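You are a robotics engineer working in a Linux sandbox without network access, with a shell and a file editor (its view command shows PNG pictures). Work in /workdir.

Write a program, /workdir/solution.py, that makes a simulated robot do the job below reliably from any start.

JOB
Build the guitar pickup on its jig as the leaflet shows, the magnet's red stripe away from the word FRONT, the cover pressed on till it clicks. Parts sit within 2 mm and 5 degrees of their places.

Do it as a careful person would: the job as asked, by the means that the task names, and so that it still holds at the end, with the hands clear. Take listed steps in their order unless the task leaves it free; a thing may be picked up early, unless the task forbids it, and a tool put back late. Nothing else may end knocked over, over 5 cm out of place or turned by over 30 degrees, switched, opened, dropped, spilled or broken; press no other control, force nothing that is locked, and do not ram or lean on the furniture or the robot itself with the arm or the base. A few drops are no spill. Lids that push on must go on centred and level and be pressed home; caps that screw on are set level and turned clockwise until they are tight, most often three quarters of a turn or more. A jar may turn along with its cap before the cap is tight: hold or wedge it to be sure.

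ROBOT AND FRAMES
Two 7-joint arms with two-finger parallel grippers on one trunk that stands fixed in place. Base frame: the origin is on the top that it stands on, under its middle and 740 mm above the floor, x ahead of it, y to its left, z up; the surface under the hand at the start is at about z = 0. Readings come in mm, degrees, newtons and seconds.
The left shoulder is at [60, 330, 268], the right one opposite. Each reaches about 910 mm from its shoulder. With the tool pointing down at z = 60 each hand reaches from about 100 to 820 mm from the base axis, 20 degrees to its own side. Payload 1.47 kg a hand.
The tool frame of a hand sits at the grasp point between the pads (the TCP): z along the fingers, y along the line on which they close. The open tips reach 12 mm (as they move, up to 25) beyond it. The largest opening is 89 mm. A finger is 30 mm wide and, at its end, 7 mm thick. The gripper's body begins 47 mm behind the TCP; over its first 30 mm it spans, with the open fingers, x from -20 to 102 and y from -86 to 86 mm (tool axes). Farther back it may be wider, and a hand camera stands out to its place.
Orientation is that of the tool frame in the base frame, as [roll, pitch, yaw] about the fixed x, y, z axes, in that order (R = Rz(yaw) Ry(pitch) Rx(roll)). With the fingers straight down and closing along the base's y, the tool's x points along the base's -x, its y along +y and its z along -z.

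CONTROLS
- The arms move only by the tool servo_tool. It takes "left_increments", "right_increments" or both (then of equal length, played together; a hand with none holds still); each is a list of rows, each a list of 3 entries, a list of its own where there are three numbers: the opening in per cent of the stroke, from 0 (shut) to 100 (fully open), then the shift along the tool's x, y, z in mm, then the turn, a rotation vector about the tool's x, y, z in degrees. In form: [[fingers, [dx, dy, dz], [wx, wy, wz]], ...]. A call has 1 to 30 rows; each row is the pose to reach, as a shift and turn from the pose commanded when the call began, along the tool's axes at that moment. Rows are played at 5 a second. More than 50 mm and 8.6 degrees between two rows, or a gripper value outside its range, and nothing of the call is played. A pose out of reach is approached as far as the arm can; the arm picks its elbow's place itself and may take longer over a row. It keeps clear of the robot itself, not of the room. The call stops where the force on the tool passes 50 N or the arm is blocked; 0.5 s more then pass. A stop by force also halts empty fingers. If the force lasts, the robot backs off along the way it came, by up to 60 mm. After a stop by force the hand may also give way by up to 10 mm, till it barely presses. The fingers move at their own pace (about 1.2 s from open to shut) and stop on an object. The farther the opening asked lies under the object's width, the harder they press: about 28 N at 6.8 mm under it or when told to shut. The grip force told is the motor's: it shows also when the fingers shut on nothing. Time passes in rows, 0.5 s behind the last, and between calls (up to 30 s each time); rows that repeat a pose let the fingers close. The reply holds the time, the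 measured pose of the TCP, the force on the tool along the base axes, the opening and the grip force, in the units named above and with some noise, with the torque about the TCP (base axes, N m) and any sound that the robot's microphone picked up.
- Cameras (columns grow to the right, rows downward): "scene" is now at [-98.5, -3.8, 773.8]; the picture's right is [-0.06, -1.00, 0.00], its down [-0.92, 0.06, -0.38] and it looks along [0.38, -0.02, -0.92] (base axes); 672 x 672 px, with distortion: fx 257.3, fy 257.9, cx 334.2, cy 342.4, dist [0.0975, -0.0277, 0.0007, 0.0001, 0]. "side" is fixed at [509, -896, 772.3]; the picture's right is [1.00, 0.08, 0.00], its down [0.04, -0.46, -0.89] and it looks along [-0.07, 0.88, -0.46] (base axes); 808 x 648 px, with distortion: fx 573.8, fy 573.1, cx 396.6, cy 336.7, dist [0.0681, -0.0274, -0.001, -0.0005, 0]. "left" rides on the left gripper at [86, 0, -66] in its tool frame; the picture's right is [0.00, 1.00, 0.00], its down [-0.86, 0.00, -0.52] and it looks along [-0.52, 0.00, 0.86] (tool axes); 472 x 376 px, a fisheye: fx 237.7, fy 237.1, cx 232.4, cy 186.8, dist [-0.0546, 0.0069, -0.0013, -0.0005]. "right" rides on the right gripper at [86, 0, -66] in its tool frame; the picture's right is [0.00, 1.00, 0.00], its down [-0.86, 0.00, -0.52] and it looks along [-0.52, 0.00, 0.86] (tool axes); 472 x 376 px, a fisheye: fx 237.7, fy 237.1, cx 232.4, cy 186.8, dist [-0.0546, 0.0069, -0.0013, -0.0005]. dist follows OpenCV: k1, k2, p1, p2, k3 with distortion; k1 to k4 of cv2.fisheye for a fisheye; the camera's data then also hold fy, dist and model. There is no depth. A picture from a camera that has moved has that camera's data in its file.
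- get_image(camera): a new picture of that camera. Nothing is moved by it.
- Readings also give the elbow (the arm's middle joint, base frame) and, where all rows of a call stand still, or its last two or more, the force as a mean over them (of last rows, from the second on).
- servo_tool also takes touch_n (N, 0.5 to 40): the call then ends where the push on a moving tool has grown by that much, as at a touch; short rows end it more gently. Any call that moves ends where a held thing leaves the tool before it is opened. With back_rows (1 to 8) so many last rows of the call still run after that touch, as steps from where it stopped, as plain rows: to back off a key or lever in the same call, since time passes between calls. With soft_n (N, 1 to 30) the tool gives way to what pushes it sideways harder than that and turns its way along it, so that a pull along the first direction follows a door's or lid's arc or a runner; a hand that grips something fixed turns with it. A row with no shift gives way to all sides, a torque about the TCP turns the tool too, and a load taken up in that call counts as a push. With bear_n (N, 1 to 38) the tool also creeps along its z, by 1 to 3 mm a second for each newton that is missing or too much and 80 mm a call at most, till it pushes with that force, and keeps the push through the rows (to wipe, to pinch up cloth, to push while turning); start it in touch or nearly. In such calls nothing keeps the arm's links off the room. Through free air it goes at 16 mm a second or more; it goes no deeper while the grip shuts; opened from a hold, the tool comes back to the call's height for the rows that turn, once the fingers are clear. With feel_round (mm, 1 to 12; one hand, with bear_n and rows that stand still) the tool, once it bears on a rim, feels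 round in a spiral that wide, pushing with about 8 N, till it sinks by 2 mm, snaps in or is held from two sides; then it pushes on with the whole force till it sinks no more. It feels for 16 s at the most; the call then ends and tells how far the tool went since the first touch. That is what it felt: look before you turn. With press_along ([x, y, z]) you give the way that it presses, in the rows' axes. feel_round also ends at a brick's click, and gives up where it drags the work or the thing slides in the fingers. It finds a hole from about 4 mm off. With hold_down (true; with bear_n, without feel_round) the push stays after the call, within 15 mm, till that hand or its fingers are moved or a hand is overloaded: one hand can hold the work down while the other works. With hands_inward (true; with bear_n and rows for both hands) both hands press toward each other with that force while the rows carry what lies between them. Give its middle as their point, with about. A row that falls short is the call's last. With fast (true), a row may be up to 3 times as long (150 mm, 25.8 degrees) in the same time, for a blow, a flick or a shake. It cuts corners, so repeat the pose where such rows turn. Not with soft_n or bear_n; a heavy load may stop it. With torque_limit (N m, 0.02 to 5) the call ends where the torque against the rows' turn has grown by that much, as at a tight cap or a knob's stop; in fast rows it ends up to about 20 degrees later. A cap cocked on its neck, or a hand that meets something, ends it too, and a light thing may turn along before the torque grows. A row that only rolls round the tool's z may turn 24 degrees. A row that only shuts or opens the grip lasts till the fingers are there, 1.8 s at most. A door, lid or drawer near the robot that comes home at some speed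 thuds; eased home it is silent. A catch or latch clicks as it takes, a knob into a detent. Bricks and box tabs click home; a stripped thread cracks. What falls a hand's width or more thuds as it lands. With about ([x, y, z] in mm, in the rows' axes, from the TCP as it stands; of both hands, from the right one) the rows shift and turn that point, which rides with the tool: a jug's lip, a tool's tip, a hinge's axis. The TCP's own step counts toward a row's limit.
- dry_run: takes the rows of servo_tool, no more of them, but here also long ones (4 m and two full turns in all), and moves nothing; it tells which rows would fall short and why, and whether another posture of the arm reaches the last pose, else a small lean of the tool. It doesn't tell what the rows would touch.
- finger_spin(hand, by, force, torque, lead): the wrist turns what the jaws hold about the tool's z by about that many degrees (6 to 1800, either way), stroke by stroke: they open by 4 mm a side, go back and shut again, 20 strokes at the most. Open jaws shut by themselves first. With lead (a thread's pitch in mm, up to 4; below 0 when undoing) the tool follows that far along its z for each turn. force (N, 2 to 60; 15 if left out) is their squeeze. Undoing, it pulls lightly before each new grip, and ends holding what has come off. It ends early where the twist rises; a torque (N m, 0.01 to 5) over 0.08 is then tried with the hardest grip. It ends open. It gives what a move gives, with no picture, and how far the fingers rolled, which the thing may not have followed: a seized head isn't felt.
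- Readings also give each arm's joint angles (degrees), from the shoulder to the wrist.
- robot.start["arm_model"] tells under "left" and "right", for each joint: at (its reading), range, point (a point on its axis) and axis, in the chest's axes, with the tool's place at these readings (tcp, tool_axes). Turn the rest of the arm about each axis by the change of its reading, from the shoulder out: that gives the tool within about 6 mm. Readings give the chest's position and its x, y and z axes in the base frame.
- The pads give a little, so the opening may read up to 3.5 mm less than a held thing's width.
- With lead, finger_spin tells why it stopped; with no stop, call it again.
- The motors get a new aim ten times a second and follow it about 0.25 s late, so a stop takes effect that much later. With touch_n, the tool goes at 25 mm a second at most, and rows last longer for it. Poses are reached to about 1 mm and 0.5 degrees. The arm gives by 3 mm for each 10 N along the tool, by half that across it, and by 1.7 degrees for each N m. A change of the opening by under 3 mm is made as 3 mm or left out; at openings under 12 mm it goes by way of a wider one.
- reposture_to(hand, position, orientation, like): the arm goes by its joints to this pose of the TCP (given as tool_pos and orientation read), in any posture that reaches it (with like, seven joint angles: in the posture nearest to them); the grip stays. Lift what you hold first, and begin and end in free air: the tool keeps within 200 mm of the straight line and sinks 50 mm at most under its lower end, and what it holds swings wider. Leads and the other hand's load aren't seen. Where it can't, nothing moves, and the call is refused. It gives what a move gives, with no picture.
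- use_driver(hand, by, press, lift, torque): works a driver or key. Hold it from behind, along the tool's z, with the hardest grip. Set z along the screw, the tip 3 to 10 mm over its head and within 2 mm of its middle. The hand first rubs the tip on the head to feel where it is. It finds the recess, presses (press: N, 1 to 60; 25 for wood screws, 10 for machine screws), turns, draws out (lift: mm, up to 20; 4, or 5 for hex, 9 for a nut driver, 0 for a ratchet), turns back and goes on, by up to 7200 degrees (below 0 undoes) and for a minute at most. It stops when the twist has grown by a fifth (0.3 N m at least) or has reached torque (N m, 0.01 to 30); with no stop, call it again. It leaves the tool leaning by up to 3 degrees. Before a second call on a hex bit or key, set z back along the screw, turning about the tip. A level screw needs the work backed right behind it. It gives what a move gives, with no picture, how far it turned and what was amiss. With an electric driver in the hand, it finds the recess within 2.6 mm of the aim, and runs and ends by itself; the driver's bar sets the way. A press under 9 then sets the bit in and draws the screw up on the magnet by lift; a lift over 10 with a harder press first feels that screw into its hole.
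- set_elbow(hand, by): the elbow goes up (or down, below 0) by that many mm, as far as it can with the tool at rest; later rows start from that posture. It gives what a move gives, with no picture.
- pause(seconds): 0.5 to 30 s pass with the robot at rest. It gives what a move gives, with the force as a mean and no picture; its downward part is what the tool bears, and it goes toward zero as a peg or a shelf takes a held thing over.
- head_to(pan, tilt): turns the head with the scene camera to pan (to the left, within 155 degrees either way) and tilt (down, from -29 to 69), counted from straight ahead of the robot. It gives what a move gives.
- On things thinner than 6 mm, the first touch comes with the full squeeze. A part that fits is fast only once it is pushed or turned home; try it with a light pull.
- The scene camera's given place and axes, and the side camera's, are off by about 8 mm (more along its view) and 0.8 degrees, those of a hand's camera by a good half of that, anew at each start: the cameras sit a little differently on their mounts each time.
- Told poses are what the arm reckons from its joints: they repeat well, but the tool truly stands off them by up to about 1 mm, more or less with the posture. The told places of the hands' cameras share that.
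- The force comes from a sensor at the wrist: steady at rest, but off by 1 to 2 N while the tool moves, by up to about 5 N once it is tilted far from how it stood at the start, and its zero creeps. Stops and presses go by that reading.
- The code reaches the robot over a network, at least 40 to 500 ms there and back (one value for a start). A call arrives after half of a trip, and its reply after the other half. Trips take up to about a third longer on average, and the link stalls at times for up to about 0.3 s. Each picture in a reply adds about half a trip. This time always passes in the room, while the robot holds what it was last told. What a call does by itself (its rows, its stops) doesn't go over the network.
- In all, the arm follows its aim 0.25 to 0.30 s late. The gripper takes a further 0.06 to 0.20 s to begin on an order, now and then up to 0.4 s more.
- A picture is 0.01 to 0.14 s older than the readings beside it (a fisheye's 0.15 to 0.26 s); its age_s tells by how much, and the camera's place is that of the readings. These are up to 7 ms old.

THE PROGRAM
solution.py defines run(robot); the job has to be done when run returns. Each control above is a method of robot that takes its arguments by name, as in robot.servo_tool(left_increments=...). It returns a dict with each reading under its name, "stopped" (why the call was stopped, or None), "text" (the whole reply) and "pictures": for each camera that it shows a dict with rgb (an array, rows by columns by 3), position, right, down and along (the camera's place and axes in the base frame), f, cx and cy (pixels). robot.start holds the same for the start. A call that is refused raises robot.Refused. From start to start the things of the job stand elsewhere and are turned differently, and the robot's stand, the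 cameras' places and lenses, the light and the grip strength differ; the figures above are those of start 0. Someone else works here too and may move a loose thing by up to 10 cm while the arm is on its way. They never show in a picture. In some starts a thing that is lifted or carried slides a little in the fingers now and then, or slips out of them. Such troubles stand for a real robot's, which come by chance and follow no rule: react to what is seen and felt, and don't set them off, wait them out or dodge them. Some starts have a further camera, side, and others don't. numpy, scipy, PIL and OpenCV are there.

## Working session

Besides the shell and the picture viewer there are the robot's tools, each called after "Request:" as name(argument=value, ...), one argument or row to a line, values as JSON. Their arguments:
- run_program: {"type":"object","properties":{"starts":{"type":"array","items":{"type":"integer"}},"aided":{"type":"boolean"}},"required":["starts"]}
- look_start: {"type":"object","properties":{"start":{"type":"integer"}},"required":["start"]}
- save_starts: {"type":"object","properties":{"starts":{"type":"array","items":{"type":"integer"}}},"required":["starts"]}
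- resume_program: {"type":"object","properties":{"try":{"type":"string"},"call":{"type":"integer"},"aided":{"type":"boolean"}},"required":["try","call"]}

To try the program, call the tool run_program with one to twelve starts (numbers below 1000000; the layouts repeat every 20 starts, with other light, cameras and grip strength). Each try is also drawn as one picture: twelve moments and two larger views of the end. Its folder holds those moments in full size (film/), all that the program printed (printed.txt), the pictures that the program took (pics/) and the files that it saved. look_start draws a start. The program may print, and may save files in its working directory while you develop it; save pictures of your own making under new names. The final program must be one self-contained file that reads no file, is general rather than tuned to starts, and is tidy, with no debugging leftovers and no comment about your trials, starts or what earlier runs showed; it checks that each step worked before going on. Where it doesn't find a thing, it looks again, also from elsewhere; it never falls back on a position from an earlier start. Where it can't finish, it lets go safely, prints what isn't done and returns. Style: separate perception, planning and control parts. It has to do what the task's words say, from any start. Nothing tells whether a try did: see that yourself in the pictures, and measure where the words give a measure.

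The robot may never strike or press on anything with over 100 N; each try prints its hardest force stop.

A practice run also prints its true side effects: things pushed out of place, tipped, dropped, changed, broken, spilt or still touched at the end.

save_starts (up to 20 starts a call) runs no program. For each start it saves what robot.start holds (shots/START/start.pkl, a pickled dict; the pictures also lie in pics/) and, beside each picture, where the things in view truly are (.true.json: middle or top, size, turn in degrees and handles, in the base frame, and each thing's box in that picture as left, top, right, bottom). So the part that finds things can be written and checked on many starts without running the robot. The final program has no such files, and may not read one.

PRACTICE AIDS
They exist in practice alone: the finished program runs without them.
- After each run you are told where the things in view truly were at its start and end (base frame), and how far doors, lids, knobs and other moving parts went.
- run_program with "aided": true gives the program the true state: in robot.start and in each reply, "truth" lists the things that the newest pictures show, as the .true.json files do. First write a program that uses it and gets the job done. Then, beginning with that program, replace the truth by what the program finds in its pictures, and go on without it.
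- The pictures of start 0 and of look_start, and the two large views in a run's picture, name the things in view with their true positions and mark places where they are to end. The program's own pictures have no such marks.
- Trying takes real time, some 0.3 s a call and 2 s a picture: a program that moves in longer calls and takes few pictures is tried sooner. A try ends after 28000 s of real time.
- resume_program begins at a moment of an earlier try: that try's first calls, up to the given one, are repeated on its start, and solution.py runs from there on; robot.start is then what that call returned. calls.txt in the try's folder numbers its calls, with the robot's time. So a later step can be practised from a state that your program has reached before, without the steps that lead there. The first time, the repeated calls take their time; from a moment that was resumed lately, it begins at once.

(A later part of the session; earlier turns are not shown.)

View /workdir/v/a.png

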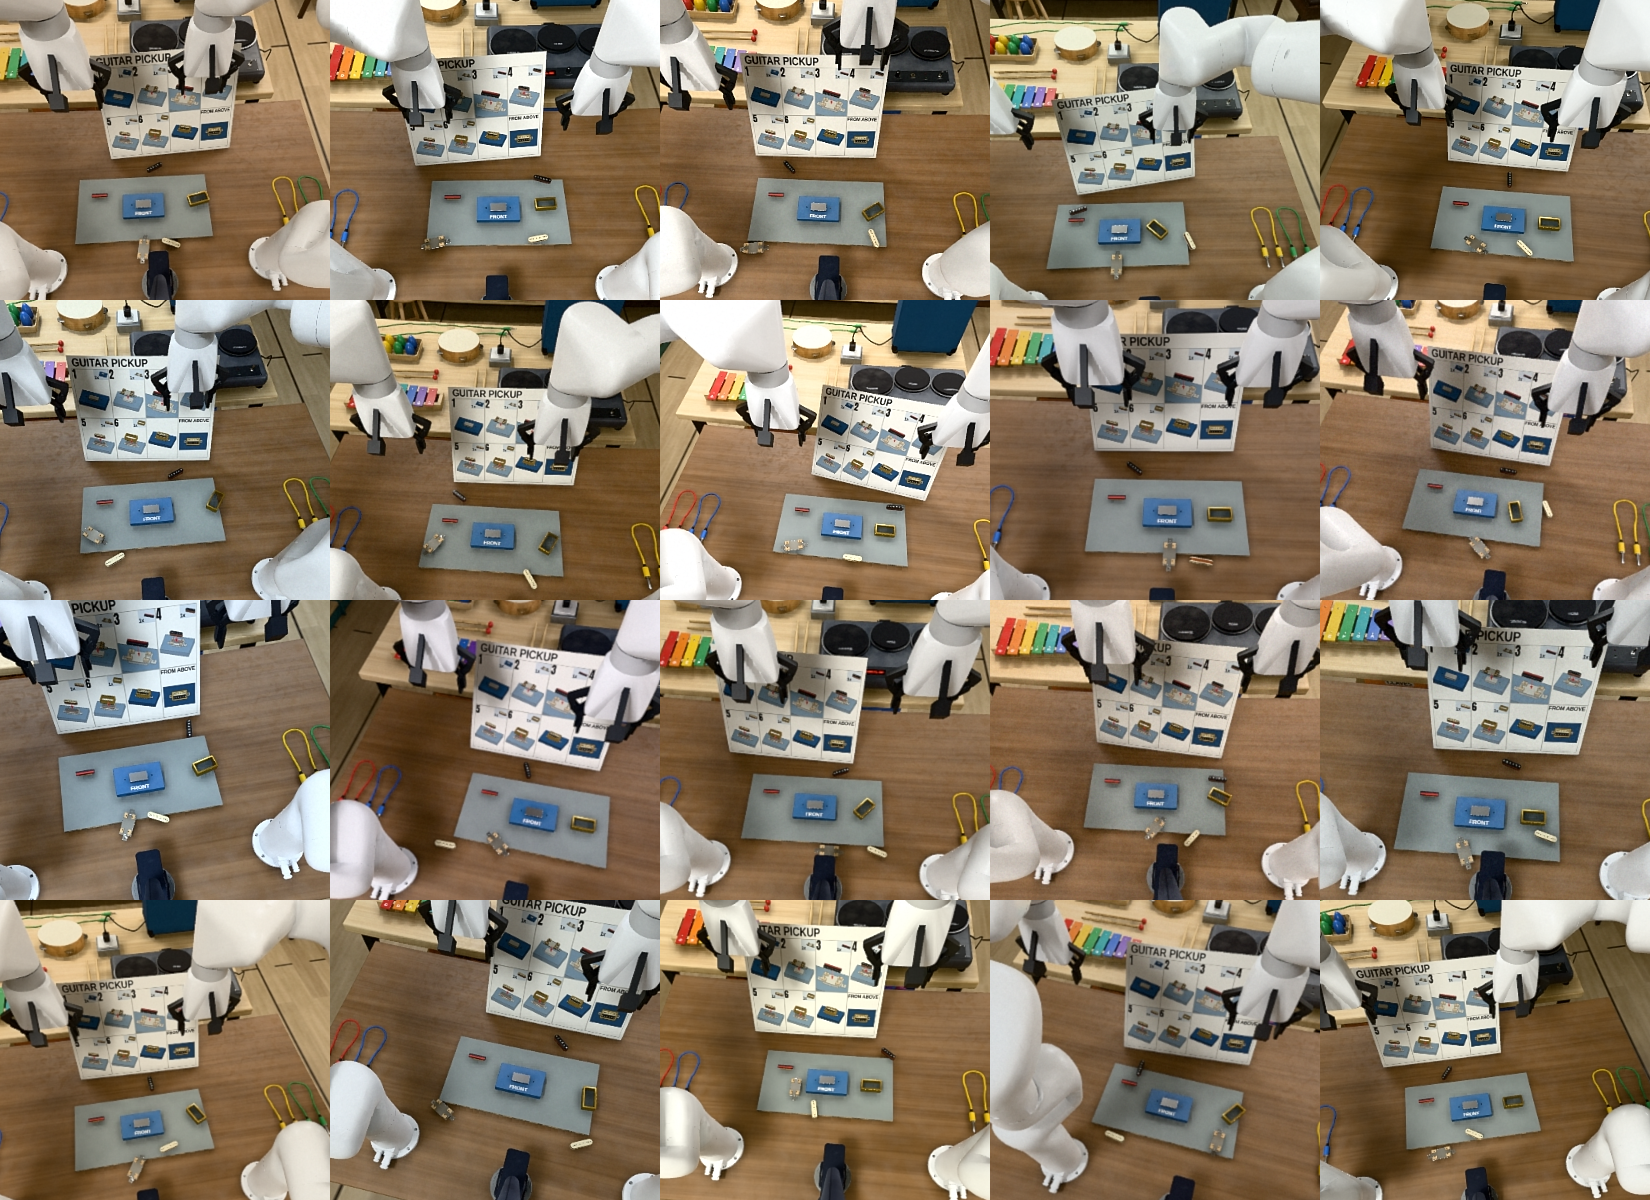

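View /workdir/v/b.png

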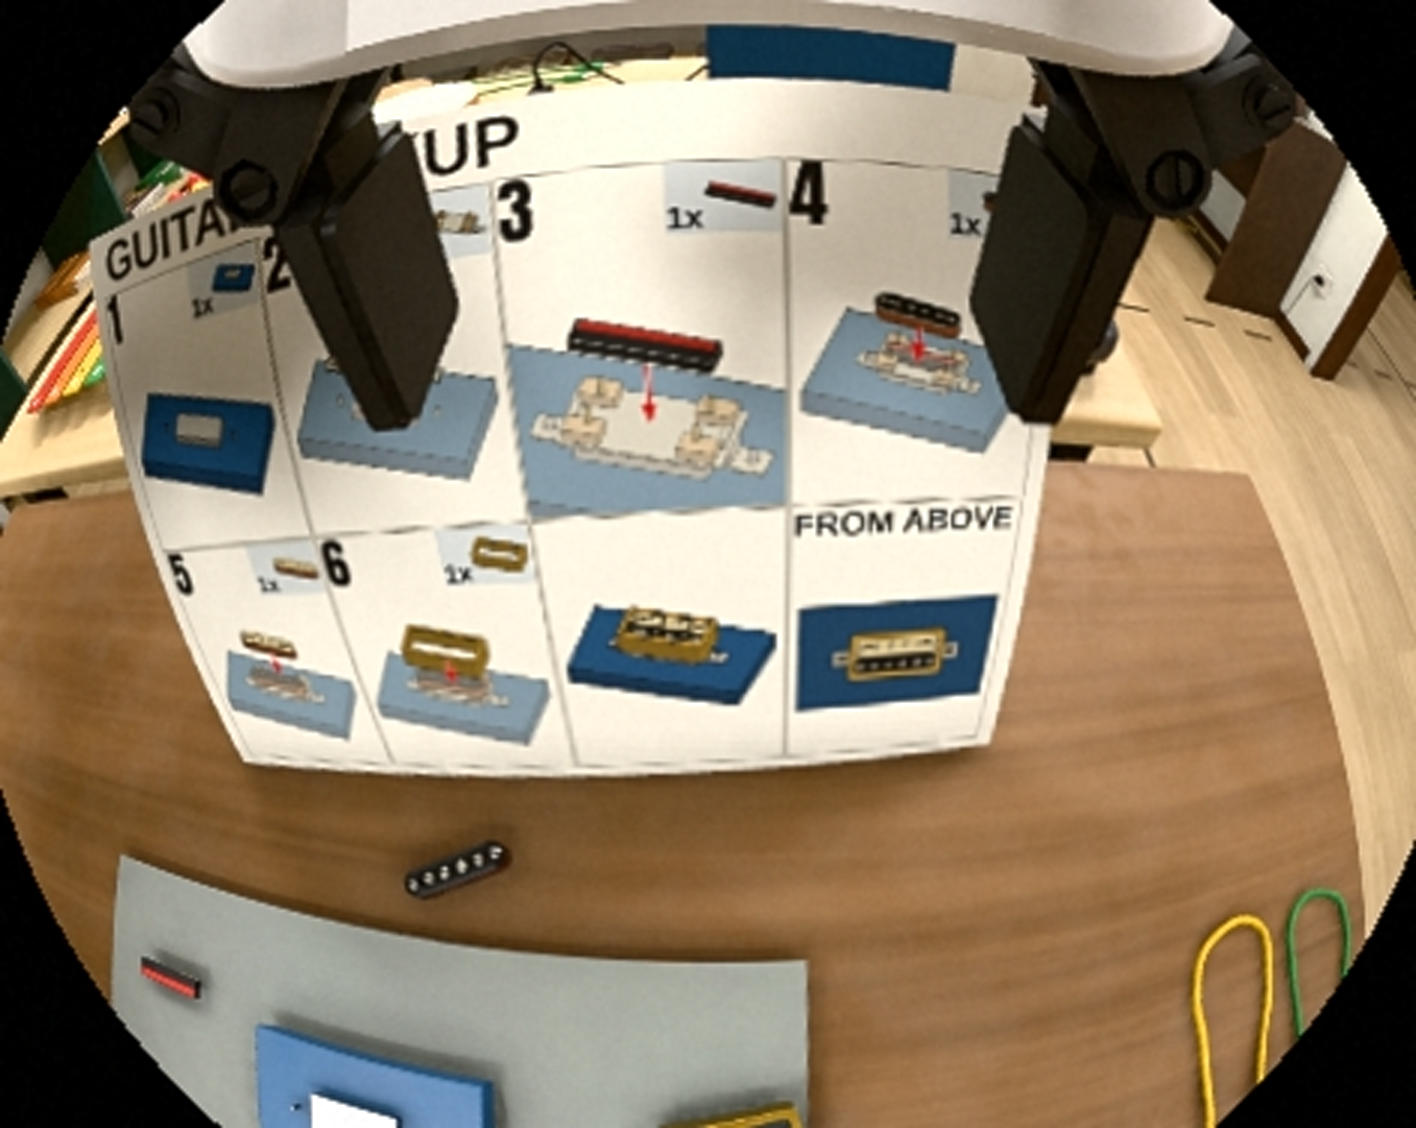

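```bash
cd /workdir; mkdir -p dev; cat > dev/lib0.py <<'EOF'
import numpy as np, cv2, pickle, math
from scipy.spatial.transform import Rotation as Rot

def rpy(o): return Rot.from_euler('xyz', o, degrees=True).as_matrix()
def down(yaw, lean=0.0):
    """yaw = heading of tool x in base (180: camera at the robot's side); lean about tool y"""
    return rpy([180,0,yaw]) @ Rot.from_euler('y', lean, degrees=True).as_matrix()

class Arm:
    def __init__(s, robot, side, st):
        s.r=robot; s.side=side; s.last=st; s.grip=100.
        s.sync(st)
    def sync(s, st):
        s.p=np.array(st[s.side+'_tool_pos'],float); s.R=rpy(st[s.side+'_orientation'])
    def meas(s):
        return np.array(s.last[s.side+'_tool_pos'],float), rpy(s.last[s.side+'_orientation'])
    def rows(s,p,R,step=40,astep=8,hold=0):
        d=s.R.T@(np.array(p,float)-s.p); w=Rot.from_matrix(s.R.T@R).as_rotvec(degrees=True)
        n=max(1,math.ceil(np.linalg.norm(d)/step),math.ceil(np.linalg.norm(w)/astep))
        return [[s.grip,list(d*k/n),list(w*k/n)] for k in list(range(1,n+1))+[n]*hold]
    def go(s,p,R=None,step=40,astep=8,hold=1,grip=None,**kw):
        if R is None: R=s.R
        if grip is not None: s.grip=float(grip)
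        rows=s.rows(p,R,step,astep,hold)
        if len(rows)>30:
            mid=Rot.from_matrix(s.R.T@R).as_rotvec()/2
            s.go((s.p+np.array(p))/2, s.R@Rot.from_rotvec(mid).as_matrix(),step,astep,0)
            return s.go(p,R,step,astep,hold,**kw)
        out=s.r.servo_tool(**{s.side+'_increments':rows},**kw)
        s.last=out
        if out['stopped']:
            print('STOP',out['stopped']); s.sync(out)
        else:
            s.p=np.array(p,float); s.R=R
        return out
SH=[]
def snap(robot,cam,tag=''):
    o=robot.get_image(camera=cam)
    d=dict(o['pictures'][cam]); d['tag']=tag; d['cam']=cam
    d['st']={k:v for k,v in o.items() if k not in('pictures','text')}
    SH.append(d); pickle.dump(SH,open('snaps.pkl','wb'))
    return d
def cam_pose(target, dist, yaw, lean):
    """tool pose so that the camera axis hits target at dist"""
    R=down(yaw,lean); a=R@np.array([-0.5164,0,0.8564]); c=np.array(target,float)-a*dist
    return c-R@np.array([86,0,-66.]),R
EOF
cat > dev/e1.py <<'EOF'
def run(robot):
    st=robot.start
    T={t['name']:t for t in st['truth']} if isinstance(st['truth'],list) else st['truth']
    print(st['truth'])
    L=Arm(robot,'left',st); R=Arm(robot,'right',st)
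    o=L.go([300,400,330],down(180))
    print(o['text']); print(o.keys(), o['pictures'].keys())
    lf=T['guitar pickup leaflet']; c=np.array(lf['centre'])
    for y in (-110,0,110):
      for z,xx in ((190,-25),(80,-60)):
        p,Rm=cam_pose([c[0]+xx,c[1]+y,z],170,180,-25)
        R.go(p,Rm); snap(robot,'right','leaf')
    R.go([330,-50,250],down(180))
    for name in ['pickup jig','pickup baseplate','bar magnet','black coil bobbin','cream coil bobbin','pickup cover']:
        c=np.array(T[name]['centre'])
        for yaw in (180,135,225):
            p=c+down(yaw)@np.array([15,0,0])+[0,0,45]
            R.go([p[0],p[1],120],down(yaw))
            R.go(p,down(yaw)); d=snap(robot,'right',name); print(name,p,d['st']['right_tool_pos'],d['st']['right_orientation'],d['st']['right_joint angles'])
        R.go([p[0],p[1],120],down(180))
EOF
cat dev/lib0.py dev/e1.py > solution.py
```

```text
(no output)
```

Request:
run_program(
  starts=[7],
  aided=true,
)

```text
start 7: the program crashed; ended at 17 s after 17 calls; force stops 0; side effects: none; picture: runs/002_start7/film.png
truly, at the start (base frame, mm): pickup baseplate middle [209.0, 136.0, 20.0], turned 104.0 degrees; bar magnet middle [340.0, 130.0, 20.0], turned 90.0 degrees; black coil bobbin middle [387.0, -185.0, 15.0], turned -89.0 degrees; cream coil bobbin middle [189.0, -51.0, 15.0], turned -92.0 degrees; pickup cover middle [293.0, -150.0, 19.0], turned -90.0 degrees; guitar pickup leaflet middle [563.0, -102.0, 133.0], turned -100.0 degrees; pickup jig middle [295.0, -10.0, 22.0], turned -90.0 degrees; yellow pedal lead middle [314.0, -473.0, 4.0]; pickup work board middle [295.0, -10.0, 9.0], turned -90.0 degrees; yellow patch plug middle [205.0, -452.0, 7.0], turned -90.0 degrees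; yellow patch plug middle [205.0, -494.0, 7.0], turned -90.0 degrees; green pedal lead middle [314.0, -557.0, 4.0]; green patch plug middle [205.0, -536.0, 7.0], turned -90.0 degrees; blue pedal lead middle [314.0, 453.0, 4.0]; blue patch plug middle [205.0, 432.0, 7.0], turned -90.0 degrees
truly, at the end (base frame, mm): pickup baseplate middle [209.0, 136.0, 20.0], turned 104.0 degrees; bar magnet middle [340.0, 130.0, 20.0], turned 90.0 degrees; black coil bobbin middle [387.0, -185.0, 15.0], turned -89.0 degrees; cream coil bobbin middle [189.0, -51.0, 15.0], turned -92.0 degrees; pickup cover middle [293.0, -150.0, 19.0], turned -90.0 degrees; pickup jig middle [295.0, -10.0, 22.0], turned -90.0 degrees; pickup work board middle [295.0, -10.0, 9.0], turned -90.0 degrees; guitar pickup leaflet middle [563.0, -102.0, 133.0], turned -100.0 degrees; blue pedal lead middle [314.0, 453.0, 4.0]; blue patch plug middle [205.0, 432.0, 7.0], turned -90.0 degrees; blue patch plug middle [205.0, 474.0, 7.0], turned -90.0 degrees; red patch plug middle [205.0, 516.0, 7.0], turned -90.0 degrees; red pedal lead middle [314.0, 537.0, 4.0]; red patch plug middle [205.0, 558.0, 7.0], turned -90.0 degrees
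truly, parts that move: drum pad set volume knob turns from 0 (shut) to 270 (open) degrees: 0 at the start, 0 to 0 on the way, 0 at the end; drum pad set power switch turns from 0 (shut) to 36 (open) degrees: -0 at the start, -0 to -0 on the way, -0 at the end
'yaw': -90.0, 'tilt': 90, 'foot_top_z': [0.0, 14.0]}, {'name': 'green pedal lead', 'centre': [314.0, -557.0, 4.0], 'corners': [[240.0, -578.0, 7.0], [363.0, -582.0, 3.0], [370.0, -533.0, 3.0], [240.0, -536.0, 7.0]], 'top_z': 7.0}, {'name': 'green patch plug', 'centre': [205.0, -536.0, 7.0], 'size': [14.0, 14.0, 70.0], 'yaw': -90.0, 'tilt': 90, 'foot_top_z': [0.0, 14.0]}, {'name': 'blue pedal lead', 'centre': [314.0, 453.0, 4.0], 'corners': [[240.0, 432.0, 7.0], [366.0, 433.0, 3.0], [370.0, 476.0, 3.0], [240.0, 474.0, 7.0]], 'top_z': 7.0}, {'name': 'blue patch plug', 'centre': [205.0, 432.0, 7.0], 'size': [14.0, 14.0, 70.0], 'yaw': -90.0, 'tilt': 90, 'foot_top_z': [0.0, 14.0]}]
t: 2.3
left_tool_pos: [299.1, 400.4, 329.8]
left_orientation: [179.9, 0.0, -180.0]
left_force: [0.1, 0.4, 0.2]
left_torque: [-0.06, 0.0, 0.0]
left_gripper_width: 88.9
left_gripper_force: 0.1
left_joint angles: [44.9, -61.1, -32.7, 135.0, -28.8, 100.3, -157.9]
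left_elbow: [-87.0, 515.8, 448.1]
right_tool_pos: [394.8, -240.6, 280.3]
right_orientation: [180.0, 0.0, -180.0]
right_force: [0.1, -0.1, -0.2]
right_torque: [0.02, 0.01, 0.0]
right_gripper_width: 88.9
right_gripper_force: 0.1
right_joint angles: [75.0, -40.7, -45.8, 131.3, -28.3, 80.8, -138.1]
right_elbow: [54.1, -497.9, 514.0]
left joints allow a turn about the tool's z of: [80.0, -360.0]
chest position: [-0.0, 0.1, 267.9]
chest axes: [[1.0, 0.0001, 0.0], [-0.0001, 1.0, 0.0], [0.0, 0.0, 1.0]]
head pan, tilt: [6.0, 60.1]
dict_keys(['stopped', 'text', 't', 'left_tool_pos', 'left_orientation', 'left_force', 'left_torque', 'left_gripper_width', 'left_gripper_force', 'left_joint angles', 'left_elbow', 'right_tool_pos', 'right_orientation', 'right_force', 'right_torque', 'right_gripper_width', 'right_gripper_force', 'right_joint angles', 'right_elbow', "left joints allow a turn about the tool's z of", 'chest position', 'chest axes', 'head pan, tilt', 'truth', 'pictures']) dict_keys([])
Traceback (most recent call last):
  File "solution.py", line 65, in run
    R.go(p,down(yaw)); d=snap(robot,'right',name); print(name,p,d['st']['right_tool_pos'],d['st']['right_orientation'],d['st']['right_joint angles'])
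                                                                ~~~~~~~^^^^^^^^^^^^^^^^^^
KeyError: 'right_tool_pos'
```

```bash
cd /workdir; ls -R runs/002_start7 | head -60; cat runs/002_start7/calls.txt | cut -c1-200; python3 -c "
import pickle
S=pickle.load(open('runs/002_start7/snaps.pkl','rb'))
print(S[0]['st'].keys()); print(S[0].keys())
"
```

```text
runs/002_start7:
calls.txt
film
film.png
pics
printed.txt
snaps.pkl
solution.py

runs/002_start7/film:
00_0s.png
01_0s.png
02_5s.png
03_5s.png
04_5s.png
05_10s.png
06_10s.png
07_17s.png
08_17s.png
09_17s.png
10_17s.png
11_17s.png

runs/002_start7/pics:
000_left.json
000_left.png
000_right.json
000_right.png
000_scene.json
000_scene.png
000_side.json
000_side.png
003_right.json
003_right.png
006_right.json
006_right.png
008_right.json
008_right.png
010_right.json
010_right.png
012_right.json
012_right.png
015_right.json
015_right.png
020_right.json
020_right.png
1 2.3 s servo_tool
2 3.9 s servo_tool
3 4.0 s get_image
4 5.4 s servo_tool
5 5.5 s get_image
6 7.1 s servo_tool
7 7.2 s get_image
8 8.7 s servo_tool
9 8.7 s get_image
10 10.4 s servo_tool
11 10.4 s get_image
12 11.9 s servo_tool
13 11.9 s get_image
14 13.8 s servo_tool
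15 15.4 s servo_tool
16 16.6 s servo_tool
17 16.7 s get_image
dict_keys(['stopped', 'taken', 'truth'])
dict_keys(['position', 'right', 'down', 'along', 'f', 'cx', 'cy', 'fy', 'dist', 'model', 'age_s', 'rgb', 'tag', 'cam', 'st'])
```

```bash
cd /workdir; python3 - <<'EOF'
s=open('dev/lib0.py').read()
s=s.replace("def snap(robot,cam,tag=''):\n    o=robot.get_image(camera=cam)","def snap(robot,cam,tag='',arm=None):\n    o=robot.get_image(camera=cam)")
s=s.replace("d['st']={k:v for k,v in o.items() if k not in('pictures','text')}","d['st']={k:v for k,v in (arm.last if arm else {}).items() if k not in('pictures','text')}; d['truth']=o.get('truth')")
open('dev/lib0.py','w').write(s)
s=open('dev/e1.py').read()
s=s.replace("'leaf')","'leaf',R)").replace("'right',name)","'right',name,R)").replace("    print(st['truth'])\n","").replace("    print(o['text']); print(o.keys(), o['pictures'].keys())\n","")
open('dev/e1.py','w').write(s)
EOF
cat dev/lib0.py dev/e1.py > solution.py
cat > dev/mont.py <<'EOF'
import sys,pickle,cv2,numpy as np
def montage(ims,cols,scale=1,out='/workdir/v/a.png',bgr=False):
    ims=[cv2.resize(np.ascontiguousarray(i),None,fx=scale,fy=scale,interpolation=cv2.INTER_CUBIC) for i in ims]
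    h=max(i.shape[0] for i in ims); w=max(i.shape[1] for i in ims)
    ims=[np.pad(i,((0,h-i.shape[0]),(0,w-i.shape[1]),(0,0))) for i in ims]
    while len(ims)%cols: ims.append(np.zeros_like(ims[0]))
    g=np.vstack([np.hstack(ims[i:i+cols]) for i in range(0,len(ims),cols)])
    cv2.imwrite(out,g if bgr else g[...,::-1])
if __name__=='__main__':
    S=pickle.load(open(sys.argv[1]+'/snaps.pkl','rb'))
    idx=eval(sys.argv[2]); cols=int(sys.argv[3]); sc=float(sys.argv[4])
    crop=eval(sys.argv[5]) if len(sys.argv)>5 else (0,376,0,472)
    montage([S[i]['rgb'][crop[0]:crop[1],crop[2]:crop[3]][::-1,::-1] for i in idx],cols,sc,sys.argv[6] if len(sys.argv)>6 else '/workdir/v/a.png')
EOF
python3 dev/mont.py runs/002_start7 "[4,2,0,5,3,1]" 3 1.4
```

```text
(no output)
```

Request:
run_program(
  starts=[7],
  aided=true,
)

```text
start 7: the program ran to its end; ended at 93 s after 74 calls; force stops 0; side effects: none; picture: runs/003_start7/film.png
truly, at the start (base frame, mm): pickup baseplate middle [209.0, 136.0, 20.0], turned 104.0 degrees; bar magnet middle [340.0, 130.0, 20.0], turned 90.0 degrees; black coil bobbin middle [387.0, -185.0, 15.0], turned -89.0 degrees; cream coil bobbin middle [189.0, -51.0, 15.0], turned -92.0 degrees; pickup cover middle [293.0, -150.0, 19.0], turned -90.0 degrees; guitar pickup leaflet middle [563.0, -102.0, 133.0], turned -100.0 degrees; pickup jig middle [295.0, -10.0, 22.0], turned -90.0 degrees; yellow pedal lead middle [314.0, -473.0, 4.0]; pickup work board middle [295.0, -10.0, 9.0], turned -90.0 degrees; yellow patch plug middle [205.0, -452.0, 7.0], turned -90.0 degrees; yellow patch plug middle [205.0, -494.0, 7.0], turned -90.0 degrees; green pedal lead middle [314.0, -557.0, 4.0]; green patch plug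 middle [205.0, -536.0, 7.0], turned -90.0 degrees; blue pedal lead middle [314.0, 453.0, 4.0]; blue patch plug middle [205.0, 432.0, 7.0], turned -90.0 degrees
truly, at the end (base frame, mm): pickup baseplate middle [209.0, 136.0, 20.0], turned 104.0 degrees; bar magnet middle [340.0, 130.0, 20.0], turned 90.0 degrees; black coil bobbin middle [387.0, -185.0, 15.0], turned -89.0 degrees; cream coil bobbin middle [189.0, -51.0, 15.0], turned -92.0 degrees; pickup cover middle [209.0, -128.0, 19.0], turned -90.0 degrees; pickup jig middle [295.0, -10.0, 22.0], turned -90.0 degrees; pickup work board middle [295.0, -10.0, 9.0], turned -90.0 degrees; guitar pickup leaflet middle [563.0, -102.0, 133.0], turned -100.0 degrees; yellow patch plug middle [205.0, -452.0, 7.0], turned -90.0 degrees; blue pedal lead middle [314.0, 453.0, 4.0]; blue patch plug middle [205.0, 432.0, 7.0], turned -90.0 degrees; yellow pedal lead middle [314.0, -473.0, 4.0]; blue patch plug middle [205.0, 474.0, 7.0], turned -90.0 degrees; red patch plug middle [205.0, 516.0, 7.0], turned -90.0 degrees; red pedal lead middle [314.0, 537.0, 4.0]; yellow patch plug middle [205.0, -494.0, 7.0], turned -90.0 degrees
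truly, parts that move: drum pad set volume knob turns from 0 (shut) to 270 (open) degrees: 0 at the start, 0 to 0 on the way, 0 at the end; drum pad set power switch turns from 0 (shut) to 36 (open) degrees: -0 at the start, -0 to -0 on the way, -0 at the end
up jig [280. -10.  67.] [280.0, -10.2, 66.7] [-180.0, 0.0, -179.8] [100.9, 2.5, -45.1, 145.4, 3.2, 33.0, -127.1]
pickup jig [284.39339828   0.60660172  67.        ] [284.4, 0.1, 67.0] [179.9, 0.0, 135.1] [104.5, 5.2, -48.2, 143.3, 7.0, 33.4, -84.5]
pickup jig [284.39339828 -20.60660172  67.        ] [283.9, -20.4, 66.7] [179.9, 0.2, -135.0] [106.0, 1.0, -51.8, 146.8, 1.6, 32.4, -172.1]
pickup baseplate [194. 136.  65.] [194.3, 135.9, 64.8] [-180.0, -0.1, 180.0] [107.6, 20.6, -34.4, 124.3, 18.2, 39.9, -119.2]
pickup baseplate [198.39339828 146.60660172  65.        ] [198.4, 146.7, 64.7] [-179.9, 0.0, 135.2] [114.0, 25.0, -41.7, 121.1, 24.7, 42.5, -78.8]
pickup baseplate [198.39339828 125.39339828  65.        ] [198.6, 125.0, 65.0] [179.9, 0.2, -135.1] [102.8, 17.9, -30.0, 126.7, 14.3, 38.3, -162.2]
bar magnet [325. 130.  65.] [325.4, 130.1, 64.6] [-180.0, -0.1, -179.9] [92.4, 29.1, -34.9, 112.8, 23.3, 45.1, -136.0]
bar magnet [329.39339828 140.60660172  65.        ] [329.2, 140.5, 64.8] [-180.0, 0.0, 135.0] [98.4, 33.8, -42.4, 109.6, 30.2, 48.2, -94.9]
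bar magnet [329.39339828 119.39339828  65.        ] [329.1, 119.1, 65.4] [-179.9, 0.1, -135.0] [80.4, 24.7, -22.5, 115.4, 13.6, 42.3, -175.3]
black coil bobbin [ 372. -185.   60.] [371.8, -184.9, 59.8] [179.9, -0.2, -179.9] [77.0, -7.2, -53.9, 154.2, -11.2, 30.7, -147.0]
black coil bobbin [ 376.39339828 -174.39339828   60.        ] [376.4, -174.2, 59.8] [-179.9, 0.2, 135.2] [68.8, -4.1, -43.3, 152.7, -6.0, 30.5, -104.5]
black coil bobbin [ 376.39339828 -195.60660172   60.        ] [376.5, -195.8, 60.4] [-179.8, 0.1, -134.9] [102.2, -28.4, -84.1, 151.5, -46.0, 41.4, -168.5]
cream coil bobbin [174. -51.  60.] [174.3, -51.1, 59.7] [-179.8, -0.1, 180.0] [101.6, -15.0, -37.5, 162.1, -17.5, 31.3, -99.8]
cream coil bobbin [178.39339828 -40.39339828  60.        ] [179.2, -40.8, 60.0] [-180.0, 0.2, 135.0] [94.7, -11.4, -29.1, 160.2, -11.3, 30.3, -59.2]
cream coil bobbin [178.39339828 -61.60660172  60.        ] [178.1, -62.2, 59.9] [179.9, 0.0, -135.1] [108.3, -19.7, -47.8, 163.4, -27.1, 33.0, -139.5]
pickup cover [ 278. -150.   64.] [278.2, -150.5, 64.3] [-179.9, -0.1, -179.8] [85.7, -25.8, -53.5, 164.2, -35.2, 37.4, -115.7]
pickup cover [ 282.39339828 -139.39339828   64.        ] [282.6, -139.7, 64.1] [-180.0, 0.1, 135.1] [80.5, -20.0, -45.1, 163.2, -25.9, 34.0, -76.0]
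pickup cover [ 282.39339828 -160.60660172   64.        ] [282.1, -161.1, 64.0] [-179.7, 0.0, -134.8] [92.2, -33.5, -63.7, 163.7, -47.0, 43.1, -154.3]
```

View /workdir/v/a.png

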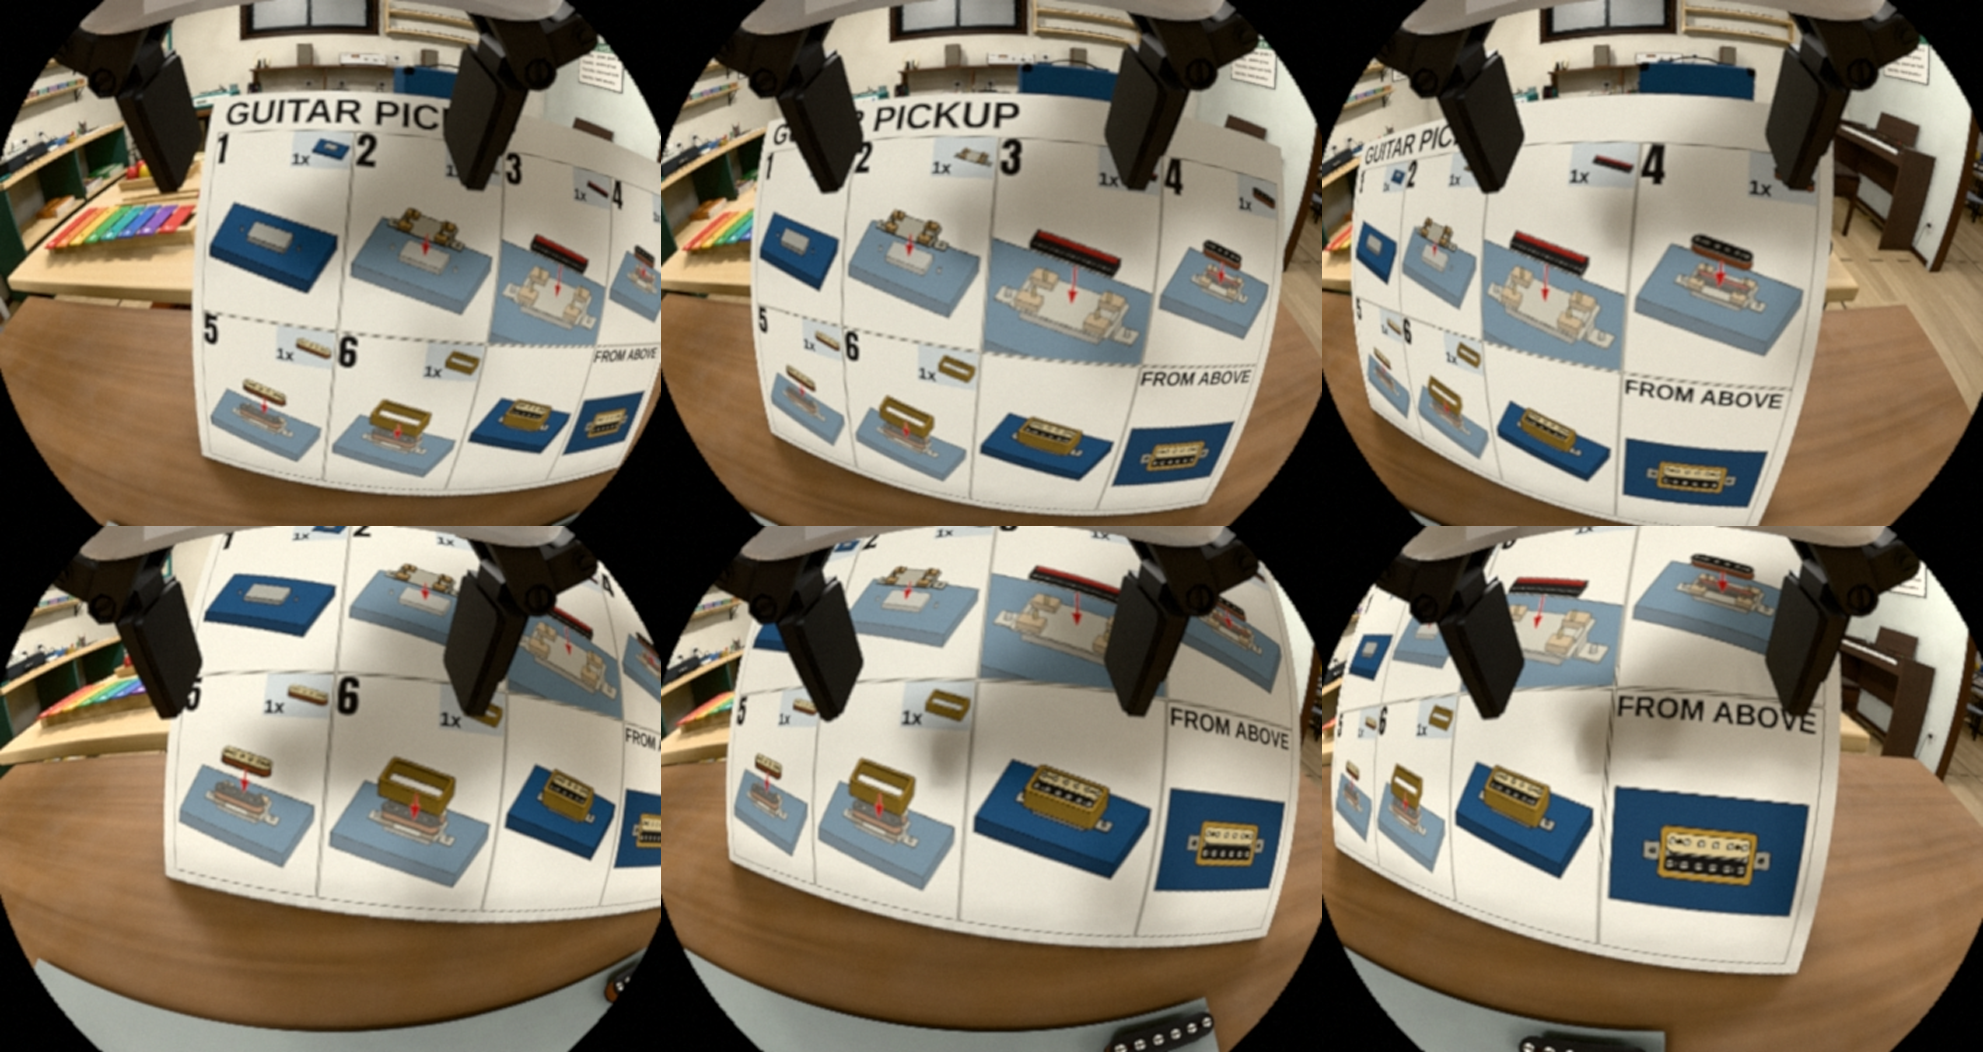

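```bash
cd /workdir; python3 dev/mont.py runs/003_start7 "range(6,12)" 3 2.6 "(90,290,110,360)" v/a.png; python3 dev/mont.py runs/003_start7 "range(12,18)" 3 3.4 "(100,270,140,330)" v/b.png;  python3 dev/mont.py runs/003_start7 "range(18,24)" 3 1.4 "(0,376,0,472)" v/c.png
```

```text
(no output)
```

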